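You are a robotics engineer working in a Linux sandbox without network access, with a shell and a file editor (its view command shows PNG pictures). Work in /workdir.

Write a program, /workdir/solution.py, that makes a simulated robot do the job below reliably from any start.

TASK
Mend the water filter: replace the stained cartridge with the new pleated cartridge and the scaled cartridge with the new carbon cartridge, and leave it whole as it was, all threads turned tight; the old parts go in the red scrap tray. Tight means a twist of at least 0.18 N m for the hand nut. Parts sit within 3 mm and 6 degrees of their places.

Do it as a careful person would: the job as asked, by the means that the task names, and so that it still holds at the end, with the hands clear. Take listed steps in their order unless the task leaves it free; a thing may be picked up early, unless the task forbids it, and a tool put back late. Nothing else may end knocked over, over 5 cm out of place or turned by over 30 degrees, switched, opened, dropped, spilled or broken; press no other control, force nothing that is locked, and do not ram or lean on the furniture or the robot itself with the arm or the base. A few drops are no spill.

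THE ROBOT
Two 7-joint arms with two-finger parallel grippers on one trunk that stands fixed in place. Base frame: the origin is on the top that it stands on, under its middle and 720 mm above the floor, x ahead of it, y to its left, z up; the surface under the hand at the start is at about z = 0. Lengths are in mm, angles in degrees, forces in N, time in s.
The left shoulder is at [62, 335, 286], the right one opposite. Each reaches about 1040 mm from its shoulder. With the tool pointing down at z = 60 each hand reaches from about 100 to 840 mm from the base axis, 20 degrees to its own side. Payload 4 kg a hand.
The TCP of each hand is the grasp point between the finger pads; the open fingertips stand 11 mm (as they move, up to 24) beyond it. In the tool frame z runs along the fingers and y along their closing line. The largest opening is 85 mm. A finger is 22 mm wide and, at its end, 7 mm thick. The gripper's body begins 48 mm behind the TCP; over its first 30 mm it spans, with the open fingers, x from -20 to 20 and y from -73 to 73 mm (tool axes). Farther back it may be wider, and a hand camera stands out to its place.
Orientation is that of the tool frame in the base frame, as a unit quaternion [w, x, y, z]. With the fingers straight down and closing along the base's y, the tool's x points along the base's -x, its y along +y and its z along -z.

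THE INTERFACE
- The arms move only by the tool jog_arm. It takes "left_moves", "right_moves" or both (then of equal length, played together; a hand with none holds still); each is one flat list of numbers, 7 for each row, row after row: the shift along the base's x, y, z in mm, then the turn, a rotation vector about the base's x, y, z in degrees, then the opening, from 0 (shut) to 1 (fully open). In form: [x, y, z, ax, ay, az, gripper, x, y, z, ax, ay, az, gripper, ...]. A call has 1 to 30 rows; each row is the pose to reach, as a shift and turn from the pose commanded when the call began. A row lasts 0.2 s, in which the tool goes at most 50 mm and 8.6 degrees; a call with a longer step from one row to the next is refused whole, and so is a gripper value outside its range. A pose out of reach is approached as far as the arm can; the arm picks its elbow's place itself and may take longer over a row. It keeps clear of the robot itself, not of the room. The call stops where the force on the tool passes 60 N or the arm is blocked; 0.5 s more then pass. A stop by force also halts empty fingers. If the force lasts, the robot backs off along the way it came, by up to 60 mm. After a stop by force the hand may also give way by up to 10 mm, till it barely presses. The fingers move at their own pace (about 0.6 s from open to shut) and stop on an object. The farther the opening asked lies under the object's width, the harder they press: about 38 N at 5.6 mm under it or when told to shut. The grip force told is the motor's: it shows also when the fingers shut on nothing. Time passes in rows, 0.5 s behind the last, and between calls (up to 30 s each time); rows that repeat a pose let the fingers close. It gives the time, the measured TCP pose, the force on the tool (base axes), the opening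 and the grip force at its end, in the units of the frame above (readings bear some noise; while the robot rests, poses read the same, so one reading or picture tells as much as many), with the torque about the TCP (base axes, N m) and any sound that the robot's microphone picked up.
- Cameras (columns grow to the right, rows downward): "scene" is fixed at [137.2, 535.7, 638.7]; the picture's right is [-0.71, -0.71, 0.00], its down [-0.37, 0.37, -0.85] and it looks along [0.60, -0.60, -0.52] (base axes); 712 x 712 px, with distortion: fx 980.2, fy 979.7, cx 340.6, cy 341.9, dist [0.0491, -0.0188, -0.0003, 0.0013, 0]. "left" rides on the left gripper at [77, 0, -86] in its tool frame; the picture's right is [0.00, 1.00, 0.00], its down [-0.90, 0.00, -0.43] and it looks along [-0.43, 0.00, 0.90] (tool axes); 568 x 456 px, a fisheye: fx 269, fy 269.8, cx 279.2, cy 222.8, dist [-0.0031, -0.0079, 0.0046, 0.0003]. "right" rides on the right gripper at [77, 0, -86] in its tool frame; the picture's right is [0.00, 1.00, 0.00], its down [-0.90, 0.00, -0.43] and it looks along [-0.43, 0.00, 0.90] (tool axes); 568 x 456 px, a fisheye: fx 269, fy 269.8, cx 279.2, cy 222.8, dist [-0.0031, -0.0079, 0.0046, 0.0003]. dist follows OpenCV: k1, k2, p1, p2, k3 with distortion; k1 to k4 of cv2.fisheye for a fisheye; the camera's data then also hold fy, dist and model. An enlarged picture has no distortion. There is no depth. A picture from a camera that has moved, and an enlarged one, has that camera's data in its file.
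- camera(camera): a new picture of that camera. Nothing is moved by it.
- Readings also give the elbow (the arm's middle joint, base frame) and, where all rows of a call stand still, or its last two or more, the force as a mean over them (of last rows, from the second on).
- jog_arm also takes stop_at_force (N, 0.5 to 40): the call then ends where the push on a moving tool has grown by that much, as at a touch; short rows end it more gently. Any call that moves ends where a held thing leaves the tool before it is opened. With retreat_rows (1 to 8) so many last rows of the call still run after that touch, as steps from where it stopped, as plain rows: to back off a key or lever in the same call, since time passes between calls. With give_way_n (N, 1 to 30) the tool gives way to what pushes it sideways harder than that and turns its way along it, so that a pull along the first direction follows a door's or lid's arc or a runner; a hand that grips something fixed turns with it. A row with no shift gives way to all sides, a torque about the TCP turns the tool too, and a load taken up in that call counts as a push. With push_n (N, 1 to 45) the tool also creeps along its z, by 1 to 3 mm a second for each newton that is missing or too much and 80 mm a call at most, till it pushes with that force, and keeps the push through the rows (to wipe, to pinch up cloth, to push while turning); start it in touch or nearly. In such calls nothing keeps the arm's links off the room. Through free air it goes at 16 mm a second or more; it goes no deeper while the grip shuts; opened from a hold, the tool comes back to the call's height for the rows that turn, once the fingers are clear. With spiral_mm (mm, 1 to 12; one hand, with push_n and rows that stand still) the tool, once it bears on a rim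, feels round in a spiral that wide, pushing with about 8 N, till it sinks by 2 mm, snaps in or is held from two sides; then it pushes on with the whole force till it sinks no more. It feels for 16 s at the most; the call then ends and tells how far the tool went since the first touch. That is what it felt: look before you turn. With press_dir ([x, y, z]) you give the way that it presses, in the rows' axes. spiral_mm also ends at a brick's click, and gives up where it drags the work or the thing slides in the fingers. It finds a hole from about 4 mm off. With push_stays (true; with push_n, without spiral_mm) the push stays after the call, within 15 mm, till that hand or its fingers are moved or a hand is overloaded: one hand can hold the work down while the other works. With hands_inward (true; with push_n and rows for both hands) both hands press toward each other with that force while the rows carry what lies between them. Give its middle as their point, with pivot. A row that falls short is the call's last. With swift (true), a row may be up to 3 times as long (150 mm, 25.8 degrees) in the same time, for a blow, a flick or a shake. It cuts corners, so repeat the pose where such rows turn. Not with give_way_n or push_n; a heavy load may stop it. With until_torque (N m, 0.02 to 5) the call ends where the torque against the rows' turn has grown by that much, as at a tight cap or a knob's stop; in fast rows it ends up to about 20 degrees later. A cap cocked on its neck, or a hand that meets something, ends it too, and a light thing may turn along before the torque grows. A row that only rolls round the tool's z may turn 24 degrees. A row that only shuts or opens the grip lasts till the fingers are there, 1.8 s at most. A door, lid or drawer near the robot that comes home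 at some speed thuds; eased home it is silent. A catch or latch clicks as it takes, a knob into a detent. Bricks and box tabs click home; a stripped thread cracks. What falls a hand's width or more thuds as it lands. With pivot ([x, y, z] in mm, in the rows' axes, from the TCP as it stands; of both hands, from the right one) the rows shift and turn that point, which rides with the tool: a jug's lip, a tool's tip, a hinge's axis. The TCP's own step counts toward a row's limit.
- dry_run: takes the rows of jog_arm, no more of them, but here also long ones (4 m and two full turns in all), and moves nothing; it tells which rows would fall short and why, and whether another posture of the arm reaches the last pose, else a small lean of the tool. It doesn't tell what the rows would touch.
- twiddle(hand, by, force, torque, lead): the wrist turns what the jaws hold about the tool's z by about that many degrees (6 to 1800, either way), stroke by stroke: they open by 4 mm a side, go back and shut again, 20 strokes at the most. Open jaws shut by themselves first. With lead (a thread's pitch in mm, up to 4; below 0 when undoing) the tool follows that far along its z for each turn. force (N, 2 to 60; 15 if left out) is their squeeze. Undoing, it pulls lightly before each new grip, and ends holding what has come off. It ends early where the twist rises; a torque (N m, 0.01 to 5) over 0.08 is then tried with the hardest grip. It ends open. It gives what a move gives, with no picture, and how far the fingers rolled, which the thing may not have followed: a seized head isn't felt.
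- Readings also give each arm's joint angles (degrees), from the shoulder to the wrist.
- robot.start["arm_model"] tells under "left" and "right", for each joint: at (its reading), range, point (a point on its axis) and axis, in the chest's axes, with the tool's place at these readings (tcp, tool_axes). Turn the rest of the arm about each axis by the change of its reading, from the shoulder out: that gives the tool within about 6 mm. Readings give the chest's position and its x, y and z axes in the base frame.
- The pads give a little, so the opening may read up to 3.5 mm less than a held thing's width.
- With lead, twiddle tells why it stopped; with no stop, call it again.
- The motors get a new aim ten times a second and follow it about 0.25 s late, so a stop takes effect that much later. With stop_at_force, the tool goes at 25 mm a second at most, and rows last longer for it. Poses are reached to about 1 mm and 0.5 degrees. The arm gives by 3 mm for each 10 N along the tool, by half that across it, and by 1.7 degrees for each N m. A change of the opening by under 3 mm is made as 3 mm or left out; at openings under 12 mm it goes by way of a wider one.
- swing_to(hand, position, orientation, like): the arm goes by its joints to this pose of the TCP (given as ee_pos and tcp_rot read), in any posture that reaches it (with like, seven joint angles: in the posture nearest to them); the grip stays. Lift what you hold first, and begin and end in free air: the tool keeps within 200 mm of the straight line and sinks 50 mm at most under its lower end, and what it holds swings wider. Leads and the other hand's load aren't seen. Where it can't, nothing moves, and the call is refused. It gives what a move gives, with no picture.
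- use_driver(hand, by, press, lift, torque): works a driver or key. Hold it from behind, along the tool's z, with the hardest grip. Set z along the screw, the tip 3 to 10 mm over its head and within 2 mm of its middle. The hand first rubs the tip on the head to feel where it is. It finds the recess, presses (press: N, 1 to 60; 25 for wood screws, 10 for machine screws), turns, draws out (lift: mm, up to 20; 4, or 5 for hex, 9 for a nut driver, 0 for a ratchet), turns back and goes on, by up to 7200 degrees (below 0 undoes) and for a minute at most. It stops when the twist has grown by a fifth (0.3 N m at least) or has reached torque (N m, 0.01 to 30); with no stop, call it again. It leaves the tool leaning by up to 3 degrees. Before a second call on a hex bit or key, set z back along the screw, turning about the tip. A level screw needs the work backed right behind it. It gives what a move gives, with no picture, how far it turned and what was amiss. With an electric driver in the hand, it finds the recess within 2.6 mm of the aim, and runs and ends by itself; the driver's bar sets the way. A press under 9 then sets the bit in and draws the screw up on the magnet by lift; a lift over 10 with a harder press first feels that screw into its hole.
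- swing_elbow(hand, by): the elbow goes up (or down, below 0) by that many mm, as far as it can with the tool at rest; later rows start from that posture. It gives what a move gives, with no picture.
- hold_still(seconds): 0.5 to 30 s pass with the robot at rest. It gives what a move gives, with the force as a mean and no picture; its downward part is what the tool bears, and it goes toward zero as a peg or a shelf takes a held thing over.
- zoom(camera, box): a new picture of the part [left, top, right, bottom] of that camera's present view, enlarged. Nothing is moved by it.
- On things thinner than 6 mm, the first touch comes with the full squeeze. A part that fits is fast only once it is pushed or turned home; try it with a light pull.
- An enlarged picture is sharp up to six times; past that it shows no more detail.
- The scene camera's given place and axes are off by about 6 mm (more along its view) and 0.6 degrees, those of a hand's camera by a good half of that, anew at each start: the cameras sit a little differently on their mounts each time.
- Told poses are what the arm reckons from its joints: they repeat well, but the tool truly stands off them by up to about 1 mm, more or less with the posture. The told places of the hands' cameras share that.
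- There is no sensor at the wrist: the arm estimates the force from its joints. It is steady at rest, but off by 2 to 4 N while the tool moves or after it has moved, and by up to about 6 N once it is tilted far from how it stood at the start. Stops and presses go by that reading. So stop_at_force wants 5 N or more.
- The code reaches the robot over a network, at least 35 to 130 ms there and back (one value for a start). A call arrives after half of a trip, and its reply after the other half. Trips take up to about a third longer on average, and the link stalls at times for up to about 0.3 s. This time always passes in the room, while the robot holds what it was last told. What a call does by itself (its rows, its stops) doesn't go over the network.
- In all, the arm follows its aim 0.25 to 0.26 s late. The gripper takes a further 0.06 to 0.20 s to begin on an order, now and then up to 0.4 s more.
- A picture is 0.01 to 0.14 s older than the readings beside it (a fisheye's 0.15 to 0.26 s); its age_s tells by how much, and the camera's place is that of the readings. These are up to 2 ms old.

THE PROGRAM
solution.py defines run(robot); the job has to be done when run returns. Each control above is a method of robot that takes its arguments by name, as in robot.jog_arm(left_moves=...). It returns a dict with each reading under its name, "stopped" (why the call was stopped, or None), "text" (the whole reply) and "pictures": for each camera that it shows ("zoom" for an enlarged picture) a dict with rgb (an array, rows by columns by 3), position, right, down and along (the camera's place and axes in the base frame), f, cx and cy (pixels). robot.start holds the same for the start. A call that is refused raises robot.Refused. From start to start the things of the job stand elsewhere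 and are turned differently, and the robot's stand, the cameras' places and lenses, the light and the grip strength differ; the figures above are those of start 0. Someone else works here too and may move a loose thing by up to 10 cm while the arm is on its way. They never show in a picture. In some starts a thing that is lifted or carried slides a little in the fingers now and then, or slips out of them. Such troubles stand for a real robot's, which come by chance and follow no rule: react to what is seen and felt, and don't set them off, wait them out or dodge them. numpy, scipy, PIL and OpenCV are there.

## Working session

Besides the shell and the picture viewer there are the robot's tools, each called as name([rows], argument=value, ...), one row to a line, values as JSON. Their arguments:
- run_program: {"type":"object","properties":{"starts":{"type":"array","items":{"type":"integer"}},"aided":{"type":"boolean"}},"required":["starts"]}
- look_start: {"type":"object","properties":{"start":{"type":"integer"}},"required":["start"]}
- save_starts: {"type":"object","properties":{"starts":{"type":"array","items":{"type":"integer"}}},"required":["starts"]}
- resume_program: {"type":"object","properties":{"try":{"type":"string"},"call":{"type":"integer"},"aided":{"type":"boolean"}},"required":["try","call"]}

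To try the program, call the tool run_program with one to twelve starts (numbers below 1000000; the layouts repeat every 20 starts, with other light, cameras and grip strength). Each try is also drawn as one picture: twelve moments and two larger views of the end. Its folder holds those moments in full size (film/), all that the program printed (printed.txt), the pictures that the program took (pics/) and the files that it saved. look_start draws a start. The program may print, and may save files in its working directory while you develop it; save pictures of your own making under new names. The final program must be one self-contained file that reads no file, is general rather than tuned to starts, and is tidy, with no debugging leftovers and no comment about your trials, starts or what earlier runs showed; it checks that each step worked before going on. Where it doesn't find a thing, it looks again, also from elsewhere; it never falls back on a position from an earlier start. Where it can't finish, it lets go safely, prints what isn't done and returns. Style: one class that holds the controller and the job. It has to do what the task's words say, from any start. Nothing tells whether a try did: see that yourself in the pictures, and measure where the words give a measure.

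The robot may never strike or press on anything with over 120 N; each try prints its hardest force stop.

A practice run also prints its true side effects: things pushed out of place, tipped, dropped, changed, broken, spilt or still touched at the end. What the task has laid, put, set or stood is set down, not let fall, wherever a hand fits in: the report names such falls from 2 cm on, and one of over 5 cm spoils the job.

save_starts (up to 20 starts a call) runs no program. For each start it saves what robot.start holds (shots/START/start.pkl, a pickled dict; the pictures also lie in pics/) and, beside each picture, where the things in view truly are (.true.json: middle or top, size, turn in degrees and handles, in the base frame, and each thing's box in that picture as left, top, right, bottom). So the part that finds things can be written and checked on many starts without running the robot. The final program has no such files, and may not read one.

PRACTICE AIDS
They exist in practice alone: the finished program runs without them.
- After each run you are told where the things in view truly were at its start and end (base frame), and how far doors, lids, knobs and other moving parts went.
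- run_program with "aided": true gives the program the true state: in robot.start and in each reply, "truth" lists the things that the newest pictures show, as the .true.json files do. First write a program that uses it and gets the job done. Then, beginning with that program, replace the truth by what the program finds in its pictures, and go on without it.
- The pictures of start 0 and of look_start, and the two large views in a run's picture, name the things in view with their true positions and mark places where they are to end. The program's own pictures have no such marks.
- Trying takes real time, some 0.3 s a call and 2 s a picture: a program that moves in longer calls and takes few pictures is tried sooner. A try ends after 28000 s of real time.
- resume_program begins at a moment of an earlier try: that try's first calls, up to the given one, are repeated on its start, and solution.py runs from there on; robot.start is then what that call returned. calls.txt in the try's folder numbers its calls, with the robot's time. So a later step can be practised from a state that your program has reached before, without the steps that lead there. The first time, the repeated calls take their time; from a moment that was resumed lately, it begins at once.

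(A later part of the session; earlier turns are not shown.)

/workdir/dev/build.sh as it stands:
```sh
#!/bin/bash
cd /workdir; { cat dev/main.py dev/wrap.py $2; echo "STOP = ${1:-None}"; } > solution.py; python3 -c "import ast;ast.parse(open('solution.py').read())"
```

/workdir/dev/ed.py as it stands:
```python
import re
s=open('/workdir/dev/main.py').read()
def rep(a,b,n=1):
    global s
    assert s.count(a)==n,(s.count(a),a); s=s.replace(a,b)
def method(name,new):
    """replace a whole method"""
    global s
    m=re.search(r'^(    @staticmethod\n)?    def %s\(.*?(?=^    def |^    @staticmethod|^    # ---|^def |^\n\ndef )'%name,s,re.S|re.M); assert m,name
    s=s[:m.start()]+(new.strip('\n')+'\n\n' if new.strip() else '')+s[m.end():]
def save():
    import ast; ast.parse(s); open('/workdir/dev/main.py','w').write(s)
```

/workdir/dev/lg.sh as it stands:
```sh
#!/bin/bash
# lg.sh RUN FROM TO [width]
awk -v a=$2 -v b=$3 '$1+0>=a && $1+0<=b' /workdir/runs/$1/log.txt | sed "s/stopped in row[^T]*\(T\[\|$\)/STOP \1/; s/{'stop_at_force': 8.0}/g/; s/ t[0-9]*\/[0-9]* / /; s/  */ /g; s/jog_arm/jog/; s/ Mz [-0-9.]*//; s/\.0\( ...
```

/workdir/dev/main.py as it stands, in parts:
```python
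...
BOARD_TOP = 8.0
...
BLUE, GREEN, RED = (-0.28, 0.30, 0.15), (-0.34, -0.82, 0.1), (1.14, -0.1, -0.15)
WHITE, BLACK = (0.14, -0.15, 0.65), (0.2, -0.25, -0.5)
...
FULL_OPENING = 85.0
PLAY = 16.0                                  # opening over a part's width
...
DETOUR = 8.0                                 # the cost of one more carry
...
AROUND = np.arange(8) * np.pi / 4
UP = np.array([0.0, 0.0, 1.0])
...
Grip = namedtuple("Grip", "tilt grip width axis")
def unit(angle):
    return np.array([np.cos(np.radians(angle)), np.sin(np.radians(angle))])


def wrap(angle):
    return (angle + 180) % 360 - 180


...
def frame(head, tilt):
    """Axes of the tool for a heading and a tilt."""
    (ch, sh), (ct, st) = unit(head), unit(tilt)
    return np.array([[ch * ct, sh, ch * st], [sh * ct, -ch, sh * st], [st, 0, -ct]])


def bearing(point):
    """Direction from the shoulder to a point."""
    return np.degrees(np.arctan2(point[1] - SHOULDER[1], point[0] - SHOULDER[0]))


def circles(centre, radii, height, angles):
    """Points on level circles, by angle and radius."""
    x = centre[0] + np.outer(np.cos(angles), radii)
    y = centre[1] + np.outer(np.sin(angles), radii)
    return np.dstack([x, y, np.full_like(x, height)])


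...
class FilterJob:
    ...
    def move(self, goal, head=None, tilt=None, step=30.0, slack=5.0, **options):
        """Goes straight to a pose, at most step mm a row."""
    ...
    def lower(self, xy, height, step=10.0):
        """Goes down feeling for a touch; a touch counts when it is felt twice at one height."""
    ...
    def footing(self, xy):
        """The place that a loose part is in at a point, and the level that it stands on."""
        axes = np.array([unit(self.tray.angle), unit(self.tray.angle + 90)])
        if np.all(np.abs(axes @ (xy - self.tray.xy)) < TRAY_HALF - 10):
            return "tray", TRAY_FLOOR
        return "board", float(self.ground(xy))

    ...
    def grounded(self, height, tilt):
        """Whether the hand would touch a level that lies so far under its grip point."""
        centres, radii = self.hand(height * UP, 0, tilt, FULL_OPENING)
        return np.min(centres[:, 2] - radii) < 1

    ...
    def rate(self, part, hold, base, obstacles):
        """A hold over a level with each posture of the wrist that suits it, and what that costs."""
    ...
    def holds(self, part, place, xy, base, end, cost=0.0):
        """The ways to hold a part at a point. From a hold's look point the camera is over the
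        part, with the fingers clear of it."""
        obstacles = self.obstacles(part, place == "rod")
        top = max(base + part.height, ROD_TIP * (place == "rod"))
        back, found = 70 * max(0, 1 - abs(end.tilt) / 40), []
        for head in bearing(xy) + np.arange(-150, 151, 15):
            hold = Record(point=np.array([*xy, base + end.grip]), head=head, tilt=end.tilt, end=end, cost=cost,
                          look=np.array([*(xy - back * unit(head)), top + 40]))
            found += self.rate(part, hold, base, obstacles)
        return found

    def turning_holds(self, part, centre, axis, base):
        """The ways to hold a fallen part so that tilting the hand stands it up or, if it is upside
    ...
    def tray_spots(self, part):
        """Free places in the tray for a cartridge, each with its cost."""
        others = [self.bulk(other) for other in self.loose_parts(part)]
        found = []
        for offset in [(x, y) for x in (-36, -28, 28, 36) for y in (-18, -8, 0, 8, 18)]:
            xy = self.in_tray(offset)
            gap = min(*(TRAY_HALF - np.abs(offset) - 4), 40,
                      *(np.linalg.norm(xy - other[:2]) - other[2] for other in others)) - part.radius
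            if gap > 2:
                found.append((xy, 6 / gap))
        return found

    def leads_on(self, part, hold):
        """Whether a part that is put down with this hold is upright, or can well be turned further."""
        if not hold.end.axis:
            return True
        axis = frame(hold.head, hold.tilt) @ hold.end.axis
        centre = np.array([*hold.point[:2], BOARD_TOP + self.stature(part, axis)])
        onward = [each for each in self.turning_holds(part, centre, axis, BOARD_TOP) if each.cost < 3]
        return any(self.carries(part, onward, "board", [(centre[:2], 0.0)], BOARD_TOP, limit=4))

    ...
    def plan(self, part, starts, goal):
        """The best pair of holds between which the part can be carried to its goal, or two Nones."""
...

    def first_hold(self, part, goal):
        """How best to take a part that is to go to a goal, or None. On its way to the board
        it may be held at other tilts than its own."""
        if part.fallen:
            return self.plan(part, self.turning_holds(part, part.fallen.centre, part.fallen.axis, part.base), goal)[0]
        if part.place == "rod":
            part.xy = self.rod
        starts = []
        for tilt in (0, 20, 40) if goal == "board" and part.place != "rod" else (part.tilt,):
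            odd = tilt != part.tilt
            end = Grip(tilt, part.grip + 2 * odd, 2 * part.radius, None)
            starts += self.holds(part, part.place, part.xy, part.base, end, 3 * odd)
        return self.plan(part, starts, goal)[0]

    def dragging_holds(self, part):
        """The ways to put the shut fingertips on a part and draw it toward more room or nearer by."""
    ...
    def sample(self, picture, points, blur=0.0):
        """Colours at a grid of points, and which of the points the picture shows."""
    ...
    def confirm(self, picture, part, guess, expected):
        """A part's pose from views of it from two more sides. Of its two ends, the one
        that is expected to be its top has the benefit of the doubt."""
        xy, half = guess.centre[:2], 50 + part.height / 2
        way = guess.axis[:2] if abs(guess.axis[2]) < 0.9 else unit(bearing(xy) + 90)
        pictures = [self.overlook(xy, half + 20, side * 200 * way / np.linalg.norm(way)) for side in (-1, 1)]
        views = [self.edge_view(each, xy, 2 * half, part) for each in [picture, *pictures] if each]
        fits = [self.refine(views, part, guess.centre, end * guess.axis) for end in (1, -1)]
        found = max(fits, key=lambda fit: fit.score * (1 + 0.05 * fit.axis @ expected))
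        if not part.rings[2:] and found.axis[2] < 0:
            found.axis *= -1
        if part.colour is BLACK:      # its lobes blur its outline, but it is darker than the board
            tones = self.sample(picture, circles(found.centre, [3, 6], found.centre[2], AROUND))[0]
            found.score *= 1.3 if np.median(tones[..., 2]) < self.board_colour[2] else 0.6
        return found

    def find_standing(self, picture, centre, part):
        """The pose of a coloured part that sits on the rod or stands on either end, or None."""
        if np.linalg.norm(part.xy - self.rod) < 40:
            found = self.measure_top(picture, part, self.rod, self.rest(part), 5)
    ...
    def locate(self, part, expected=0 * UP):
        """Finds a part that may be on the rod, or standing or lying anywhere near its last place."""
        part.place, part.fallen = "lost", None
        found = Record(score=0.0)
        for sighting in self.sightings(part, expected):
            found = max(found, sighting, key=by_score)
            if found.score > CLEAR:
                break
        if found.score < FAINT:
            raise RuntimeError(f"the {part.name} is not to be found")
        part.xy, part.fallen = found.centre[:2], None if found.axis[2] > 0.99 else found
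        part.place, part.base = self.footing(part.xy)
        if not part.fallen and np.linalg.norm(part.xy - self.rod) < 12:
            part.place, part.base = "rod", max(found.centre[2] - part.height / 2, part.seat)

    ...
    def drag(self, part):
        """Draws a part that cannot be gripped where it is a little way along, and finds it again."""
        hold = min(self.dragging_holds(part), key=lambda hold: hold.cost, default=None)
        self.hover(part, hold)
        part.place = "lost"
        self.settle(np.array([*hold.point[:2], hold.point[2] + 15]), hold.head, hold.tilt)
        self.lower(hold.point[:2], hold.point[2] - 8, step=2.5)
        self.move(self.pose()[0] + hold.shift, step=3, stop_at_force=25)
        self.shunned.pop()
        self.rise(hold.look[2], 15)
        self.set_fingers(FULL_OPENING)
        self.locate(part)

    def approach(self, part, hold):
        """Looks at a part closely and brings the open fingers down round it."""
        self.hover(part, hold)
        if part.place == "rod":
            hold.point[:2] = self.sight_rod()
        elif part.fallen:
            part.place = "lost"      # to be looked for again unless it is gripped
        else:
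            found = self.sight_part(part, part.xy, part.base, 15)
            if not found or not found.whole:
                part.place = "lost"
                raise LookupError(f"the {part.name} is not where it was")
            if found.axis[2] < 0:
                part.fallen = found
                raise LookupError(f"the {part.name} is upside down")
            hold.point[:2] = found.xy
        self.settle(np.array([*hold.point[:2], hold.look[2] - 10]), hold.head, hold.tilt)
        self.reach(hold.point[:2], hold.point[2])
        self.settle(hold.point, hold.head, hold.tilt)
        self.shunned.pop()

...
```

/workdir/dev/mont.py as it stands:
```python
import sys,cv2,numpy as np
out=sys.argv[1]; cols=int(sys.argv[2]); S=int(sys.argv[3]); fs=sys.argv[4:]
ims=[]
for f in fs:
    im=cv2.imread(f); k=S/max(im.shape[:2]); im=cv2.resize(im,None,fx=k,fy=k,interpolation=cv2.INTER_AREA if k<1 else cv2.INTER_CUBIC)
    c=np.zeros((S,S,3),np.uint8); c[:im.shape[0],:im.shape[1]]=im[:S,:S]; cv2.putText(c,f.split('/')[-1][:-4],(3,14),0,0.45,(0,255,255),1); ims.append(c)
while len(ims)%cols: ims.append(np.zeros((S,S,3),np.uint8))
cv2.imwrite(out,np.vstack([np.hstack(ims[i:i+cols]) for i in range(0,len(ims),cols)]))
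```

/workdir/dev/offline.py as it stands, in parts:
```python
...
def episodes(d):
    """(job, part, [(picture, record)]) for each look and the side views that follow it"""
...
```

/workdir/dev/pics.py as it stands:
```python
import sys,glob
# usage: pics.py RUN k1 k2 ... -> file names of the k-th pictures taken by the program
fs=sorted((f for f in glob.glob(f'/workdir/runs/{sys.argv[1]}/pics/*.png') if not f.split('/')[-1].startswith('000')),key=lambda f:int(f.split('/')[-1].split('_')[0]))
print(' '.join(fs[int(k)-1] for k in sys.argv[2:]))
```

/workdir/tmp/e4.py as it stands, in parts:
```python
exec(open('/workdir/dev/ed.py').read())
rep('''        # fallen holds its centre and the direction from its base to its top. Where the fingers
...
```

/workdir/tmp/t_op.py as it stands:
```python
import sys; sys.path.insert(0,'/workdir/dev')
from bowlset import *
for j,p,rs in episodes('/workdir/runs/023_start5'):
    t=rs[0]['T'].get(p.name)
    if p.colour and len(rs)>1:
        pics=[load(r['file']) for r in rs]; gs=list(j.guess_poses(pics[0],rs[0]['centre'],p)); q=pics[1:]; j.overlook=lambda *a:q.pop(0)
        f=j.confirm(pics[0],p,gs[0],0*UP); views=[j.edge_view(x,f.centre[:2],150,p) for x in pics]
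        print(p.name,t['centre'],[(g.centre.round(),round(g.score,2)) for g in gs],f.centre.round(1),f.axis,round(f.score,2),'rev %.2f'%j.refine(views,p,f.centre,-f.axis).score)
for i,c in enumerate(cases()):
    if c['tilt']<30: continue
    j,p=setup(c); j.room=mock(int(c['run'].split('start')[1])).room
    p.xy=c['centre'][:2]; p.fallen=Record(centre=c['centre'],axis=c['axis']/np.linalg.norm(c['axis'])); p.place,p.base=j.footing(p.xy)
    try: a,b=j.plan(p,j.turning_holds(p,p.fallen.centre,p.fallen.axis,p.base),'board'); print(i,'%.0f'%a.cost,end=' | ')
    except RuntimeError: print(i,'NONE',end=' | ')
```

run_program(starts=[60,62,72,75,71,76], aided=true)

```text
start 60: the program ran to its end; ended at 1871 s after 682 calls; force stops 0; side effects: wf bowl on the floor; picture: runs/028_start60/film.png
truly, at the start (base frame, mm): new pleated cartridge middle [500.0, 25.0, 32.0], turned -177.0 degrees; new carbon cartridge middle [431.0, 6.0, 32.0], turned 45.0 degrees; filter bowl middle [640.0, 15.0, 85.0], turned -180.0 degrees; sealing collar middle [640.0, 15.0, 142.0], turned 180.0 degrees; hand nut middle [640.0, 15.0, 160.0], turned -180.0 degrees; stained cartridge middle [640.0, 15.0, 62.0], turned -180.0 degrees; scaled cartridge middle [640.0, 15.0, 109.0], turned -180.0 degrees; red scrap tray top [830.0, 15.0, 12.0], turned -180.0 degrees; water filter leaflet middle [655.0, -328.0, 133.0], turned 180.0 degrees; blue work board middle [640.0, -35.0, 4.0], turned -180.0 degrees; water filter foot middle [640.0, 15.0, 90.0], turned -180.0 degrees
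truly, at the end (base frame, mm): new pleated cartridge middle [500.0, 25.0, 32.0], turned -177.0 degrees; new carbon cartridge middle [431.0, 6.0, 32.0], turned 45.0 degrees; filter bowl middle [997.0, 1315.0, -692.0], turned 54.0 degrees; sealing collar middle [451.0, -99.0, 16.0], turned -170.0 degrees; hand nut middle [571.0, -26.0, 18.0], turned -165.0 degrees; stained cartridge middle [640.0, 15.0, 62.0], turned 180.0 degrees; scaled cartridge middle [640.0, 14.0, 109.0], turned 177.0 degrees; red scrap tray top [830.0, 15.0, 12.0], turned -180.0 degrees; water filter foot middle [640.0, 15.0, 90.0], turned -180.0 degrees; blue work board middle [640.0, -35.0, 4.0], turned -180.0 degrees; water filter leaflet middle [655.0, -328.0, 133.0], turned 180.0 degrees; red scrap tray middle [830.0, 15.0, 23.0], turned -180.0 degrees
DROP 83 hand nut [571. -24. 212.]
Trying again: dropped.
  DRAG 93 hand nut [568. -24.]
    to [569. -25.] None
  DRAG 111 hand nut [569. -25.]
    to [569. -25.] None
  DRAG 127 hand nut [569. -25.]
    to [569. -25.] None
  DRAG 145 hand nut [569. -25.]
    to [569. -24.] None
  DRAG 163 hand nut [569. -24.]
    to [569. -25.] None
  DRAG 179 hand nut [569. -25.]
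    to [569. -25.] None
  DRAG 195 hand nut [569. -25.]
    to [569. -25.] None
  DRAG 210 hand nut [569. -25.]
    to [570. -25.] None
  DRAG 226 hand nut [570. -25.]
    to [570. -25.] None
  DRAG 241 hand nut [570. -25.]
    to [570. -26.] None
DROP 294 filter bowl [561.  71. 301.]
Trying again: dropped.
  at 352 filter bowl board [ 502. -241.] [ 1.  -0.   0.1] T [ 997 1315 -692] 90
  DRAG 352 filter bowl [ 502. -241.]
  at 413 filter bowl board [ 506. -241.] [-1.   0.   0.1] T [ 997 1315 -692] 90
    to [ 506. -241.] [-1.   0.   0.1]
  DRAG 413 filter bowl [ 506. -241.]
  at 476 filter bowl board [ 506. -241.] [-1.   0.   0.1] T [ 997 1315 -692] 90
    to [ 506. -241.] [-1.   0.   0.1]
  DRAG 476 filter bowl [ 506. -241.]
  at 539 filter bowl board [ 501. -241.] [1.  0.  0.1] T [ 997 1315 -692] 90
    to [ 501. -241.] [1.  0.  0.1]
  DRAG 539 filter bowl [ 501. -241.]
  at 597 filter bowl board [639.  12.] [ 0.   0.1 -1. ] T [ 997 1315 -692] 90
    to [639.  12.] [ 0.   0.1 -1. ]
Trying again: the fingers did not close on the filter bowl.
  at 682 filter bowl board [ 807. -241.] [-1.  -0.1 -0.1] T [ 997 1315 -692] 90
  DRAG 682 filter bowl [ 807. -241.]
Giving up: there is no clear way to the filter bowl.
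Not done: the stained cartridge is not in the tray; the scaled cartridge is not in the tray; the new pleated cartridge is not in its place; the new carbon cartridge is not in its place; the hand nut is not in its place; the sealing collar is not in its place; the filter bowl is not in its place; the hand nut is not tight on its seat.
calls 682 clock 1871.2 real 2288 twists [-0.03] presses []

start 62: the program ran to its end; ended at 1475 s after 636 calls; force stops 0; side effects: none; picture: runs/028_start62/film.png
truly, at the start (base frame, mm): new pleated cartridge middle [401.0, -42.0, 32.0], turned 95.0 degrees; new carbon cartridge middle [337.0, -24.0, 32.0], turned -149.0 degrees; filter bowl middle [640.0, 15.0, 85.0], turned -180.0 degrees; sealing collar middle [640.0, 15.0, 142.0], turned 180.0 degrees; hand nut middle [640.0, 15.0, 160.0], turned -180.0 degrees; stained cartridge middle [640.0, 15.0, 62.0], turned -180.0 degrees; scaled cartridge middle [640.0, 15.0, 109.0], turned 180.0 degrees; red scrap tray top [830.0, 15.0, 12.0], turned -180.0 degrees; water filter leaflet middle [640.0, -327.0, 133.0], turned 180.0 degrees; blue work board middle [640.0, -35.0, 4.0], turned -180.0 degrees; water filter foot middle [640.0, 15.0, 90.0], turned -180.0 degrees
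truly, at the end (base frame, mm): new pleated cartridge middle [642.0, 15.0, 62.0], turned 159.0 degrees; new carbon cartridge middle [642.0, 14.0, 109.0], turned -164.0 degrees; filter bowl middle [642.0, 15.0, 84.0], turned 146.0 degrees; sealing collar middle [642.0, 15.0, 142.0], turned 179.0 degrees; hand nut middle [641.0, 15.0, 160.0], turned 169.0 degrees; stained cartridge middle [802.0, 15.0, 35.0], turned -130.0 degrees; scaled cartridge middle [866.0, 10.0, 35.0], turned 158.0 degrees; red scrap tray top [830.0, 15.0, 12.0], turned 180.0 degrees; water filter foot middle [641.0, 15.0, 90.0], turned 180.0 degrees; red scrap tray middle [830.0, 15.0, 23.0], turned 180.0 degrees; blue work board middle [640.0, -35.0, 4.0], turned 180.0 degrees
DROP 86 hand nut [503. -79. 211.]
Trying again: dropped.
  at 96 hand nut board [ 468. -114.] [-0. -0. -1.] T [ 468 -114   18] 180
  DRAG 96 hand nut [ 468. -114.]
  at 111 hand nut board [ 467. -118.] [-0. -0. -1.] T [ 467 -118   18] 180
    to [ 467. -118.] [-0. -0. -1.]
  at 139 hand nut board [491. -62.] [-0.4 -0.9  0. ] T [490 -61  26] 90
DROP 200 filter bowl [500.  49. 301.]
Trying again: dropped.
  at 210 filter bowl board [550. -23.] [ 0.4 -0.9 -0. ] T [550 -23  36] 90
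  DRAG 210 filter bowl [550. -23.]
  at 225 filter bowl board [533. -29.] [ 0.4 -0.9 -0. ] T [532 -29  36] 90
    to [533. -29.] [ 0.4 -0.9 -0. ]
  at 250 filter bowl board [405.  82.] [-0.4 -0.9  0. ] T [404  82  36] 90
Trying again: the new carbon cartridge is not where it was.
The filter is mended.
calls 636 clock 1475.0 real 2115 twists [0.01, 0.24, 0.23, 0.36, 0.51, 0.68] presses [1.1, 0.5, 1.1, 0.9, 1.3, 0.5]

start 72: the program ran to its end; ended at 1368 s after 581 calls; force stops 0; side effects: none; picture: runs/028_start72/film.png
truly, at the start (base frame, mm): new pleated cartridge middle [324.0, -47.0, 32.0], turned -64.0 degrees; new carbon cartridge middle [418.0, -4.0, 32.0], turned -147.0 degrees; filter bowl middle [540.0, 15.0, 85.0], turned -180.0 degrees; sealing collar middle [540.0, 15.0, 142.0], turned 180.0 degrees; hand nut middle [540.0, 15.0, 160.0], turned -180.0 degrees; stained cartridge middle [540.0, 15.0, 62.0], turned -180.0 degrees; scaled cartridge middle [540.0, 15.0, 109.0], turned 180.0 degrees; red scrap tray top [730.0, 15.0, 12.0], turned -180.0 degrees; water filter foot middle [540.0, 15.0, 90.0], turned -180.0 degrees; water filter leaflet middle [547.0, -333.0, 133.0], turned 179.0 degrees; blue work board middle [540.0, -35.0, 4.0], turned -180.0 degrees
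truly, at the end (base frame, mm): new pleated cartridge middle [540.0, 15.0, 62.0], turned -30.0 degrees; new carbon cartridge middle [539.0, 16.0, 109.0], turned -153.0 degrees; filter bowl middle [540.0, 16.0, 84.0], turned 178.0 degrees; sealing collar middle [539.0, 16.0, 142.0], turned -171.0 degrees; hand nut middle [540.0, 15.0, 160.0], turned 180.0 degrees; stained cartridge middle [702.0, 13.0, 36.0], turned 172.0 degrees; scaled cartridge middle [757.0, 16.0, 36.0], turned 175.0 degrees; red scrap tray top [730.0, 15.0, 12.0], turned 180.0 degrees; red scrap tray middle [730.0, 15.0, 23.0], turned 180.0 degrees; water filter foot middle [540.0, 15.0, 90.0], turned 178.0 degrees; blue work board middle [540.0, -35.0, 4.0], turned 180.0 degrees
DROP 80 hand nut [487. -42. 211.]
Trying again: dropped.
  DRAG 90 hand nut [481. -54.]
    to [481. -53.] None
DROP 119 hand nut [478. -59. 211.]
Trying again: dropped.
  at 129 hand nut board [490. -69.] [-0. -0. -1.] T [491 -70  18] 180
  DRAG 129 hand nut [490. -69.]
  at 144 hand nut board [490. -69.] [-0. -0. -1.] T [491 -70  18] 180
    to [490. -69.] [-0. -0. -1.]
  at 172 hand nut board [402.  85.] [-0.4 -0.9  0. ] T [403  85  26] 90
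The filter is mended.
calls 581 clock 1368.4 real 2023 twists [0.04, 0.23, 0.43, 0.56, 0.75] presses [0.4, -0.8, 0.3, -0.1, 0.1, -0.2]

start 75: the program ran to its end; ended at 1347 s after 554 calls; force stops 0; side effects: none; picture: runs/028_start75/film.png
truly, at the start (base frame, mm): new pleated cartridge middle [367.0, -192.0, 32.0], turned -170.0 degrees; new carbon cartridge middle [284.0, -96.0, 32.0], turned -123.0 degrees; filter bowl middle [285.0, 40.0, 85.0], turned -90.0 degrees; sealing collar middle [285.0, 40.0, 142.0], turned -90.0 degrees; hand nut middle [285.0, 40.0, 160.0], turned -90.0 degrees; stained cartridge middle [285.0, 40.0, 62.0], turned -90.0 degrees; scaled cartridge middle [285.0, 40.0, 109.0], turned -90.0 degrees; red scrap tray top [285.0, 230.0, 12.0], turned -90.0 degrees; water filter leaflet middle [627.0, 40.0, 133.0], turned -90.0 degrees; red scrap tray middle [285.0, 230.0, 23.0], turned -90.0 degrees; water filter foot middle [285.0, 40.0, 90.0], turned -90.0 degrees; blue work board middle [335.0, 40.0, 4.0], turned -90.0 degrees
truly, at the end (base frame, mm): new pleated cartridge middle [285.0, 38.0, 62.0], turned -179.0 degrees; new carbon cartridge middle [286.0, 38.0, 109.0], turned -98.0 degrees; filter bowl middle [286.0, 39.0, 84.0], turned -66.0 degrees; sealing collar middle [286.0, 38.0, 142.0], turned -62.0 degrees; hand nut middle [285.0, 39.0, 160.0], turned -169.0 degrees; stained cartridge middle [286.0, 202.0, 36.0], turned -82.0 degrees; scaled cartridge middle [290.0, 265.0, 36.0], turned -84.0 degrees; red scrap tray top [285.0, 230.0, 12.0], turned -90.0 degrees; red scrap tray middle [285.0, 230.0, 23.0], turned -90.0 degrees; water filter foot middle [285.0, 39.0, 90.0],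 turned -90.0 degrees; blue work board middle [335.0, 40.0, 4.0], turned -90.0 degrees; purple towel middle [259.0, 590.0, 13.0], its own corners [[326.0, 419.0, 7.0], [392.0, 682.0, 3.0], [161.0, 758.0, 5.0], [125.0, 502.0, 3.0]], 53% lying open
DROP 91 hand nut [398. -38. 211.]
Trying again: dropped.
  DRAG 101 hand nut [398. -39.]
    to [397. -39.] None
DROP 177 filter bowl [ 259. -113.  301.]
Trying again: dropped.
  at 187 filter bowl board [ 205. -159.] [-0.8 -0.6 -0.1] T [ 204 -157   36] 90
  DRAG 187 filter bowl [ 205. -159.]
  at 204 filter bowl board [ 192. -144.] [-0.8 -0.6 -0. ] T [ 192 -143   36] 90
    to [ 192. -144.] [-0.8 -0.6 -0. ]
The filter is mended.
calls 554 clock 1346.5 real 1985 twists [0.0, 0.31, 0.24, 0.48, 0.51] presses [-0.3, -0.1, -0.3, -0.2, 0.5, -0.2]

start 71: the program ran to its end; ended at 1603 s after 683 calls; force stops 0; side effects: none; picture: runs/028_start71/film.png
truly, at the start (base frame, mm): new pleated cartridge middle [486.0, -6.0, 32.0], turned -99.0 degrees; new carbon cartridge middle [398.0, -30.0, 32.0], turned 57.0 degrees; filter bowl middle [640.0, 15.0, 85.0], turned -180.0 degrees; sealing collar middle [640.0, 15.0, 142.0], turned 180.0 degrees; hand nut middle [640.0, 15.0, 160.0], turned -180.0 degrees; stained cartridge middle [640.0, 15.0, 62.0], turned -180.0 degrees; scaled cartridge middle [640.0, 15.0, 109.0], turned 180.0 degrees; red scrap tray top [830.0, 15.0, 12.0], turned -180.0 degrees; water filter foot middle [640.0, 15.0, 90.0], turned -180.0 degrees
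truly, at the end (base frame, mm): new pleated cartridge middle [639.0, 15.0, 62.0], turned -76.0 degrees; new carbon cartridge middle [640.0, 15.0, 109.0], turned -106.0 degrees; filter bowl middle [640.0, 15.0, 84.0], turned -166.0 degrees; sealing collar middle [639.0, 15.0, 142.0], turned 3.0 degrees; hand nut middle [640.0, 15.0, 160.0], turned 167.0 degrees; stained cartridge middle [799.0, 16.0, 36.0], turned -130.0 degrees; scaled cartridge middle [859.0, 15.0, 36.0], turned 157.0 degrees; red scrap tray top [830.0, 15.0, 12.0], turned 180.0 degrees; water filter foot middle [640.0, 15.0, 90.0], turned 179.0 degrees; red scrap tray middle [830.0, 15.0, 23.0], turned 180.0 degrees; blue work board middle [640.0, -35.0, 4.0], turned -180.0 degrees
DROP 113 sealing collar [588.  48. 213.]
Trying again: dropped.
  at 134 sealing collar board [475. 158.] [0.  0.2 1. ] T [476 159  12] 165
  DRAG 134 sealing collar [475. 158.]
  at 152 sealing collar board [476. 161.] [-0. -0. -1.] T [476 159  12] 166
    to [476. 161.] [-0. -0. -1.]
  at 181 sealing collar board [503.  82.] [-0.3 -1.   0. ] T [504  82  28] 90
DROP 336 new carbon cartridge [555.   0. 239.]
Trying again: dropped.
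  at 345 new carbon cartridge board [528. -54.] None T [529 -52  32] 180
  DRAG 345 new carbon cartridge [528. -54.]
  at 360 new carbon cartridge board [528. -51.] None T [529 -52  32] 180
    to [528. -51.] None
Trying again: the filter bowl has slipped out of the fingers.
  at 430 filter bowl board [391. 269.] [-0.7  0.7  0. ] T [393 268  28] 90
  at 455 filter bowl board [374.  51.] [0.2 1.  0. ] T [375  49  36] 90
The filter is mended.
calls 683 clock 1602.5 real 2187 twists [-0.05, 0.26, 0.37, 0.44] presses [-0.1, -0.0, -0.2, -0.2, 0.2, -0.4]

start 76: the program ran to its end; ended at 556 s after 209 calls; force stops 0; side effects: wf old carbon was dropped, not set down; picture: runs/028_start76/film.png
truly, at the start (base frame, mm): new pleated cartridge middle [275.0, -100.0, 32.0], turned -87.0 degrees; new carbon cartridge middle [273.0, -216.0, 32.0], turned 176.0 degrees; filter bowl middle [285.0, 40.0, 85.0], turned -90.0 degrees; sealing collar middle [285.0, 40.0, 142.0], turned -90.0 degrees; hand nut middle [285.0, 40.0, 160.0], turned -90.0 degrees; stained cartridge middle [285.0, 40.0, 62.0], turned -90.0 degrees; scaled cartridge middle [285.0, 40.0, 109.0], turned -90.0 degrees; red scrap tray top [285.0, 230.0, 12.0], turned -90.0 degrees; red scrap tray middle [285.0, 230.0, 23.0], turned -90.0 degrees; water filter foot middle [285.0, 40.0, 90.0], turned -90.0 degrees; blue work board middle [335.0, 40.0, 4.0], turned -90.0 degrees; water filter leaflet middle [627.0, 40.0, 133.0], turned -90.0 degrees
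truly, at the end (base frame, mm): new pleated cartridge middle [275.0, -100.0, 31.0], turned -87.0 degrees; new carbon cartridge middle [273.0, -216.0, 31.0], turned 176.0 degrees; filter bowl middle [213.0, -158.0, 63.0], turned -95.0 degrees; sealing collar middle [422.0, 112.0, 16.0], turned -53.0 degrees; hand nut middle [406.0, -68.0, 18.0], turned -63.0 degrees; stained cartridge middle [285.0, 40.0, 62.0], turned -90.0 degrees; scaled cartridge middle [294.0, 197.0, 32.0], turned -101.0 degrees; red scrap tray top [286.0, 235.0, 12.0], turned -90.0 degrees; water filter foot middle [285.0, 40.0, 90.0], turned -90.0 degrees; blue work board middle [335.0, 40.0, 4.0], turned -90.0 degrees; red scrap tray middle [286.0, 235.0, 23.0], turned -90.0 degrees; water filter leaflet middle [627.0, 40.0, 133.0], turned -90.0 degrees
DROP 167 scaled cartridge [286. 184. 239.]
Trying again: dropped.
  at 209 scaled cartridge lost [286. 184.] None T [294 197  32] 90
Giving up: the scaled cartridge is not to be found.
Not done: the stained cartridge is not in the tray; the scaled cartridge is not in the tray; the new pleated cartridge is not in its place; the new carbon cartridge is not in its place; the hand nut is not in its place; the sealing collar is not in its place; the filter bowl is not in its place; the hand nut is not tight on its seat.
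calls 209 clock 555.9 real 825 twists [0.0] presses []
```

```bash
cd /workdir; dev/lg.sh 028_start60 94 104 150 | grep -v -E "SEARCH|MEASURE" | head -12; dev/lg.sh 028_start76 170 209 170 | grep -E "SEARCH|GUESS|FALLEN|MEASURE" | head -12; k=$(dev/lg.sh 028_start76 170 209 170 | grep "SEARCH .* 21.0" | head -1 | awk '{print $3}'); echo $k; python3 dev/mont.py tmp/m1.png 2 568 $(python3 dev/pics.py 028_start76 $k) $(python3 dev/pics.py 028_start60 $(dev/lg.sh 028_start60 88 93 | grep "SEARCH .* 17.7" | head -1 | awk '{print $3}'))
```

```text
94 jog [493.3 27.1 300.3] h-35 t10.0 F [0.9, 1.1, 0.3] op 0.0 J [33 23 -3 78 1 69 -1] 
95 swing_to [576.1 -19.7 269.9] h-154 t-40.0 F [-1.6, -1.7, 0.5] op 0.0 J [52 37 0 72 43 68 85] 
96 jog g [576.2 -19.7 67.8] h-154 t-40.0 F [-1.1, -0.5, 0.9] op 0.0 J [56 53 6 84 51 47 64] 
97 jog [575.9 -20.5 61.6] h-154 t-40.0 F [-1.7, 0.5, 0.5] op 0.0 J [56 53 6 84 51 47 64] 
98 jog [575.9 -20.5 61.9] h-154 t-39.9 F [-1.9, 0.5, 0.4] op 0.0 J [56 53 6 84 51 47 64] 
99 jog [576.4 -19.3 62. ] h-154 t-40.0 F [-1.7, 0.6, 0.6] op 0.0 J [56 53 6 84 51 47 64] 
100 jog [576.4 -19.4 62. ] h-154 t-40.0 F [-1.8, 0.4, 0.8] op 0.0 J [56 53 6 84 51 47 64] 
101 jog g [578.8 -19.4 46.2] h-154 t-40.4 F [-0.7, -0.2, 0.5] op 0.0 J [56 55 7 84 52 45 62] STOP 
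102 jog [578.3 -19.4 49.5] h-154 t-40.3 F [-0.7, -0.2, -0.6] op 0.0 J [56 55 7 84 52 45 62] 
103 jog g [579.2 -18.6 46.5] h-154 t-40.9 F [-0.3, -0.2, 1.3] op 0.0 J [57 55 7 84 52 46 62] STOP 
104 jog {'stop_at_force': 25} [544.4 -38.7 46. ] h-154 t-40.8 F [-0.9, -0.4, 0.8] op 0.0 J [60 55 6 85 51 48 59] 
172 SEARCH 21 55.2 [284.09 39.52] sc 0.82
174 SEARCH 22 21.0 [291.53 194.66] sc 0.49
176 MEASURE [21. 58.3] guess [291.5 194.7] None
176 GUESS 22 scaled cartridge [294.22 198.34 28.14] [-0.98 0.22 -0.02] sc 0.45 T[294, 197] z[3, 62] tilt90 yaw-101.0
180 FALLEN scaled cartridge [294.04 197.9 31.03] [ 0.98 -0.21 0.02] sc 0.25 T[294, 197] z[3, 62] tilt90 yaw-101.0
182 SEARCH 26 21.0 [334.53 71.66] sc 0.21
182 GUESS 26 scaled cartridge [537.54 189.94 36.16] [0.99 0.01 0.12] sc 0.30 T[294, 197] z[3, 62] tilt90 yaw-101.0
186 FALLEN scaled cartridge [535.39 189.81 29.4 ] [ 1. -0. 0.05] sc 0.17 T[294, 197] z[3, 62] tilt90 yaw-101.0
188 SEARCH 29 21.0 [300.61 204.74] sc 0.46
190 MEASURE [21. 58.3] guess [300.6 204.7] xy [296.1 195.35] r 21.17 sup 0.39 sc 0.37
190 GUESS 29 scaled cartridge [534.32 192.77 28.21] [ 0.96 -0.07 0.28] sc 0.25 T[294, 197] z[3, 62] tilt90 yaw-101.0
194 FALLEN scaled cartridge [534.67 190.75 28.45] [0.98 0. 0.17] sc 0.18 T[294, 197] z[3, 62] tilt90 yaw-101.0
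22
```

View /workdir/tmp/m1.png

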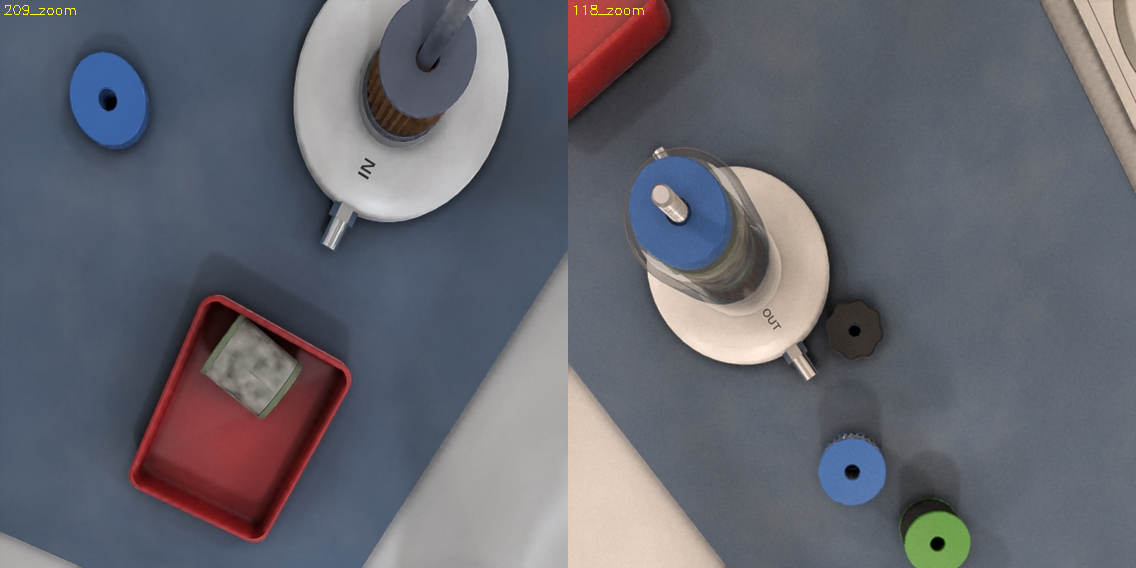

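```bash
cd /workdir; cat > tmp/e5.py <<'E'
exec(open('/workdir/dev/ed.py').read())
method('turning_holds','''
    def rescuing_holds(self, part, centre, axis, base):
        """The ways to hold a part so that tilting the hand stands it up or, if it is upside down,
        lays it on its side; and, at a high cost, those that only take it out into the open."""
        along, across, lying = part.grip - part.height / 2, 2 * part.radius, part.radius + 4
        ways = []      # point, heading, change of tilt, grip height at the end, width, cost
        if abs(axis[2]) > 0.9:
            for head in range(0, 360, 15):
                ways.append((centre + (along + 2) * UP, head, 0, part.grip + 2, across, DETOUR))
                ways += [(centre + along * UP + [*(4 * side * unit(head)), 0], head, 90 * side, lying, across, 0)
                         for side in (-1, 1) if axis[2] < 0]
        else:
            for top in (axis,) if part.rings[2:] else (axis, -axis):
                head, lean = np.degrees([np.arctan2(top[1], top[0]), np.arccos(top[2])])
                for turn, side in ((0, 1), (180, -1)):
                    ways.append((centre + along * top + 4 * UP, head + turn, side * lean, part.grip, across, 0))
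            for turn, side in ((0, 1), (180, -1)):
                for offset in (0, -40, 40) if part.height > 100 else (0,):
                    ways.append((centre + offset * top + 4 * UP, head + turn, side * (lean - 90), lying, across,
                                 DETOUR + abs(offset) / 20))
                if part.height < FULL_OPENING - PLAY:
                    ways.append((centre + 4 * UP, head + turn + 90, 0, lying, part.height, DETOUR + 2))
        obstacles, found = self.obstacles(part, np.linalg.norm(centre[:2] - self.rod) < 30), []
        for point, head, change, grip, width, cost in ways:
            head = bearing(point) + wrap(head - bearing(point))
            for tilt in range(-45, 61, 15):
                top = tuple(np.round(axis @ frame(head, tilt), 3))
                end = Grip(tilt + change, grip, width, None if (frame(0, tilt + change) @ top)[2] > 0.9 else top)
                if abs(end.tilt) < 95 and not self.grounded(grip, end.tilt):
                    found += self.rate(part, Record(point=point, head=head, tilt=tilt, end=end, cost=cost,
                                                    look=point + 70 * UP, blind=True), base, obstacles)
        return found
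''')
rep('''                top = tuple(np.round(axis @ frame(head, tilt), 3))
                end = Grip(tilt + change, grip, width, None if (frame(0, tilt + change) @ top)[2] > 0.9 else top)
''','''                upright = axis[2] > 0.9 or (change and grip != lying)
                top = None if upright else tuple(np.round(axis @ frame(head, tilt), 3))
                end = Grip(tilt + change, grip, width, top)
''')
rep("self.turning_holds(part, centre, axis, BOARD_TOP)","self.rescuing_holds(part, centre, axis, BOARD_TOP)")
method('first_hold','''
    def first_hold(self, part, goal):
        """How best to take a part that is to go to a goal, or None."""
        if part.place == "rod":
            part.xy = self.rod
        pose = part.fallen or Record(centre=np.array([*part.xy, part.base + part.height / 2]), axis=UP)
        starts = []
        if not part.fallen:
            starts += self.holds(part, part.place, part.xy, part.base, Grip(part.tilt, part.grip, 2 * part.radius, None))
        if goal == "board" and part.place != "rod":
            starts += self.rescuing_holds(part, pose.centre, pose.axis, part.base)
        return self.plan(part, starts, goal)[0]
''')
rep('''        back, found = 70 * max(0, 1 - abs(end.tilt) / 40), []
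''','''        found = []
''')
rep('''                          look=np.array([*(xy - back * unit(head)), top + 40]))''',
    '''                          look=np.array([*(xy - (0 if end.tilt else 70) * unit(head)), top + 40]), blind=False)''')
rep("        elif part.fallen:\n            part.place","        elif hold.blind:\n            part.place")
rep('''        self.lower(hold.point[:2], hold.point[2] - 8, step=2.5)
        self.move(self.pose()[0] + hold.shift, step=3, stop_at_force=25)
''','''        if self.lower(hold.point[:2], hold.point[2] - 10, step=2.5):
            for goal in self.pose()[0], self.pose()[0] + hold.shift:
                self.move(goal, step=3, push_n=10, press_dir=[0, 0, -1])
        else:
            part.missed.append(part.xy)
''')
rep('''        if part.colour is BLACK:      # its lobes blur its outline, but it is darker than the board
            tones = self.sample(picture, circles(found.centre, [3, 6], found.centre[2], AROUND))[0]
            found.score *= 1.3 if np.median(tones[..., 2]) < self.board_colour[2] else 0.6
''','''        tones = self.sample(picture, circles(found.centre, [3, 6], found.centre[2], AROUND))[0]
        redness, _, brightness = np.median(tones, axis=(0, 1)) - self.board_colour
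        if part.colour is BLACK:      # its lobes blur its outline, but it is darker than the board
            found.score *= 1.3 if brightness < 0 else 0.6
        if part.colour and self.footing(found.centre[:2])[0] == "tray":      # half hidden, but not red
            found.score *= 1.7 if redness < RED[0] / 2 else 0.6
''')
rep('''        if not part.fallen and np.linalg.norm(part.xy - self.rod) < 12:''','''        if not part.fallen and np.linalg.norm(part.xy - self.rod) < 12:''')
save()
E
python3 tmp/e5.py; sed -i 's/turning_holds/rescuing_holds/' tmp/t_chain.py tmp/t_op.py
cat > tmp/t_one.py <<'E'
import sys; sys.path.insert(0,'/workdir/dev')
from offline import *
for run,name,xy,ax in (('028_start60','hand nut',(569,-25),UP),('027_start62','hand nut',(475,-218),UP),('027_start72','hand nut',(462,0),(-.1,-1,-.1)),('028_start76','scaled cartridge',(294,198),(.98,-.21,0)),('027_start75','scaled cartridge',(303,225),(-.3,-.95,0))):
    j,p,_=[e for e in episodes('/workdir/runs/'+run) if e[1].name==name][0 if '60' in run else -1]; ax=np.array(ax,float); ax/=np.linalg.norm(ax)
    p.xy=np.array(xy,float); p.place,p.base=j.footing(p.xy); p.fallen=None if ax[2]>.9 else Record(centre=np.r_[p.xy,p.base+p.radius],axis=ax)
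    t=time.time(); h=j.first_hold(p,'board'); print(run,p.place,h and (round(h.cost,1),round(h.head),h.tilt,h.end[:3],h.angles.round()),'%.1fs'%(time.time()-t))
    if not h:
        h=min(j.dragging_holds(p),key=lambda h:h.cost,default=None); print('   drag',h and (h.shift,h.head,h.tilt))
E
OMP_NUM_THREADS=1 python3 tmp/t_one.py
```

```text
028_start60 board (np.float64(21.1), -135, -15, (-15, 21.0, 35.4), array([42., 57.,  0., 68., 18., 56., 82.])) 0.2s
027_start62 board (np.float64(8.7), 90, -45, (-45, 21.0, 35.4), array([ 38.,  57.,   0.,  90., -87.,  34., -51.])) 0.9s
027_start72 board None 0.0s
   drag (array([ -0., -40.,   0.]), np.float64(-158.6206789261406), -40)
028_start76 tray (np.float64(13.1), -12, -45, (np.float64(45.0), 35.0, 42.0), array([21., 54.,  0., 96., -7., 75., -5.])) 0.2s
027_start75 tray (np.float64(11.1), -18, -15, (-15, 25.0, 47.0), array([ 22.,  34.,   0., 125.,  -2.,  36.,  -3.])) 0.5s
```

```bash
cd /workdir; cp dev/main.py dev/main_v6.py; dev/build.sh None dev/dropdrag.py
```

```text
(no output)
```

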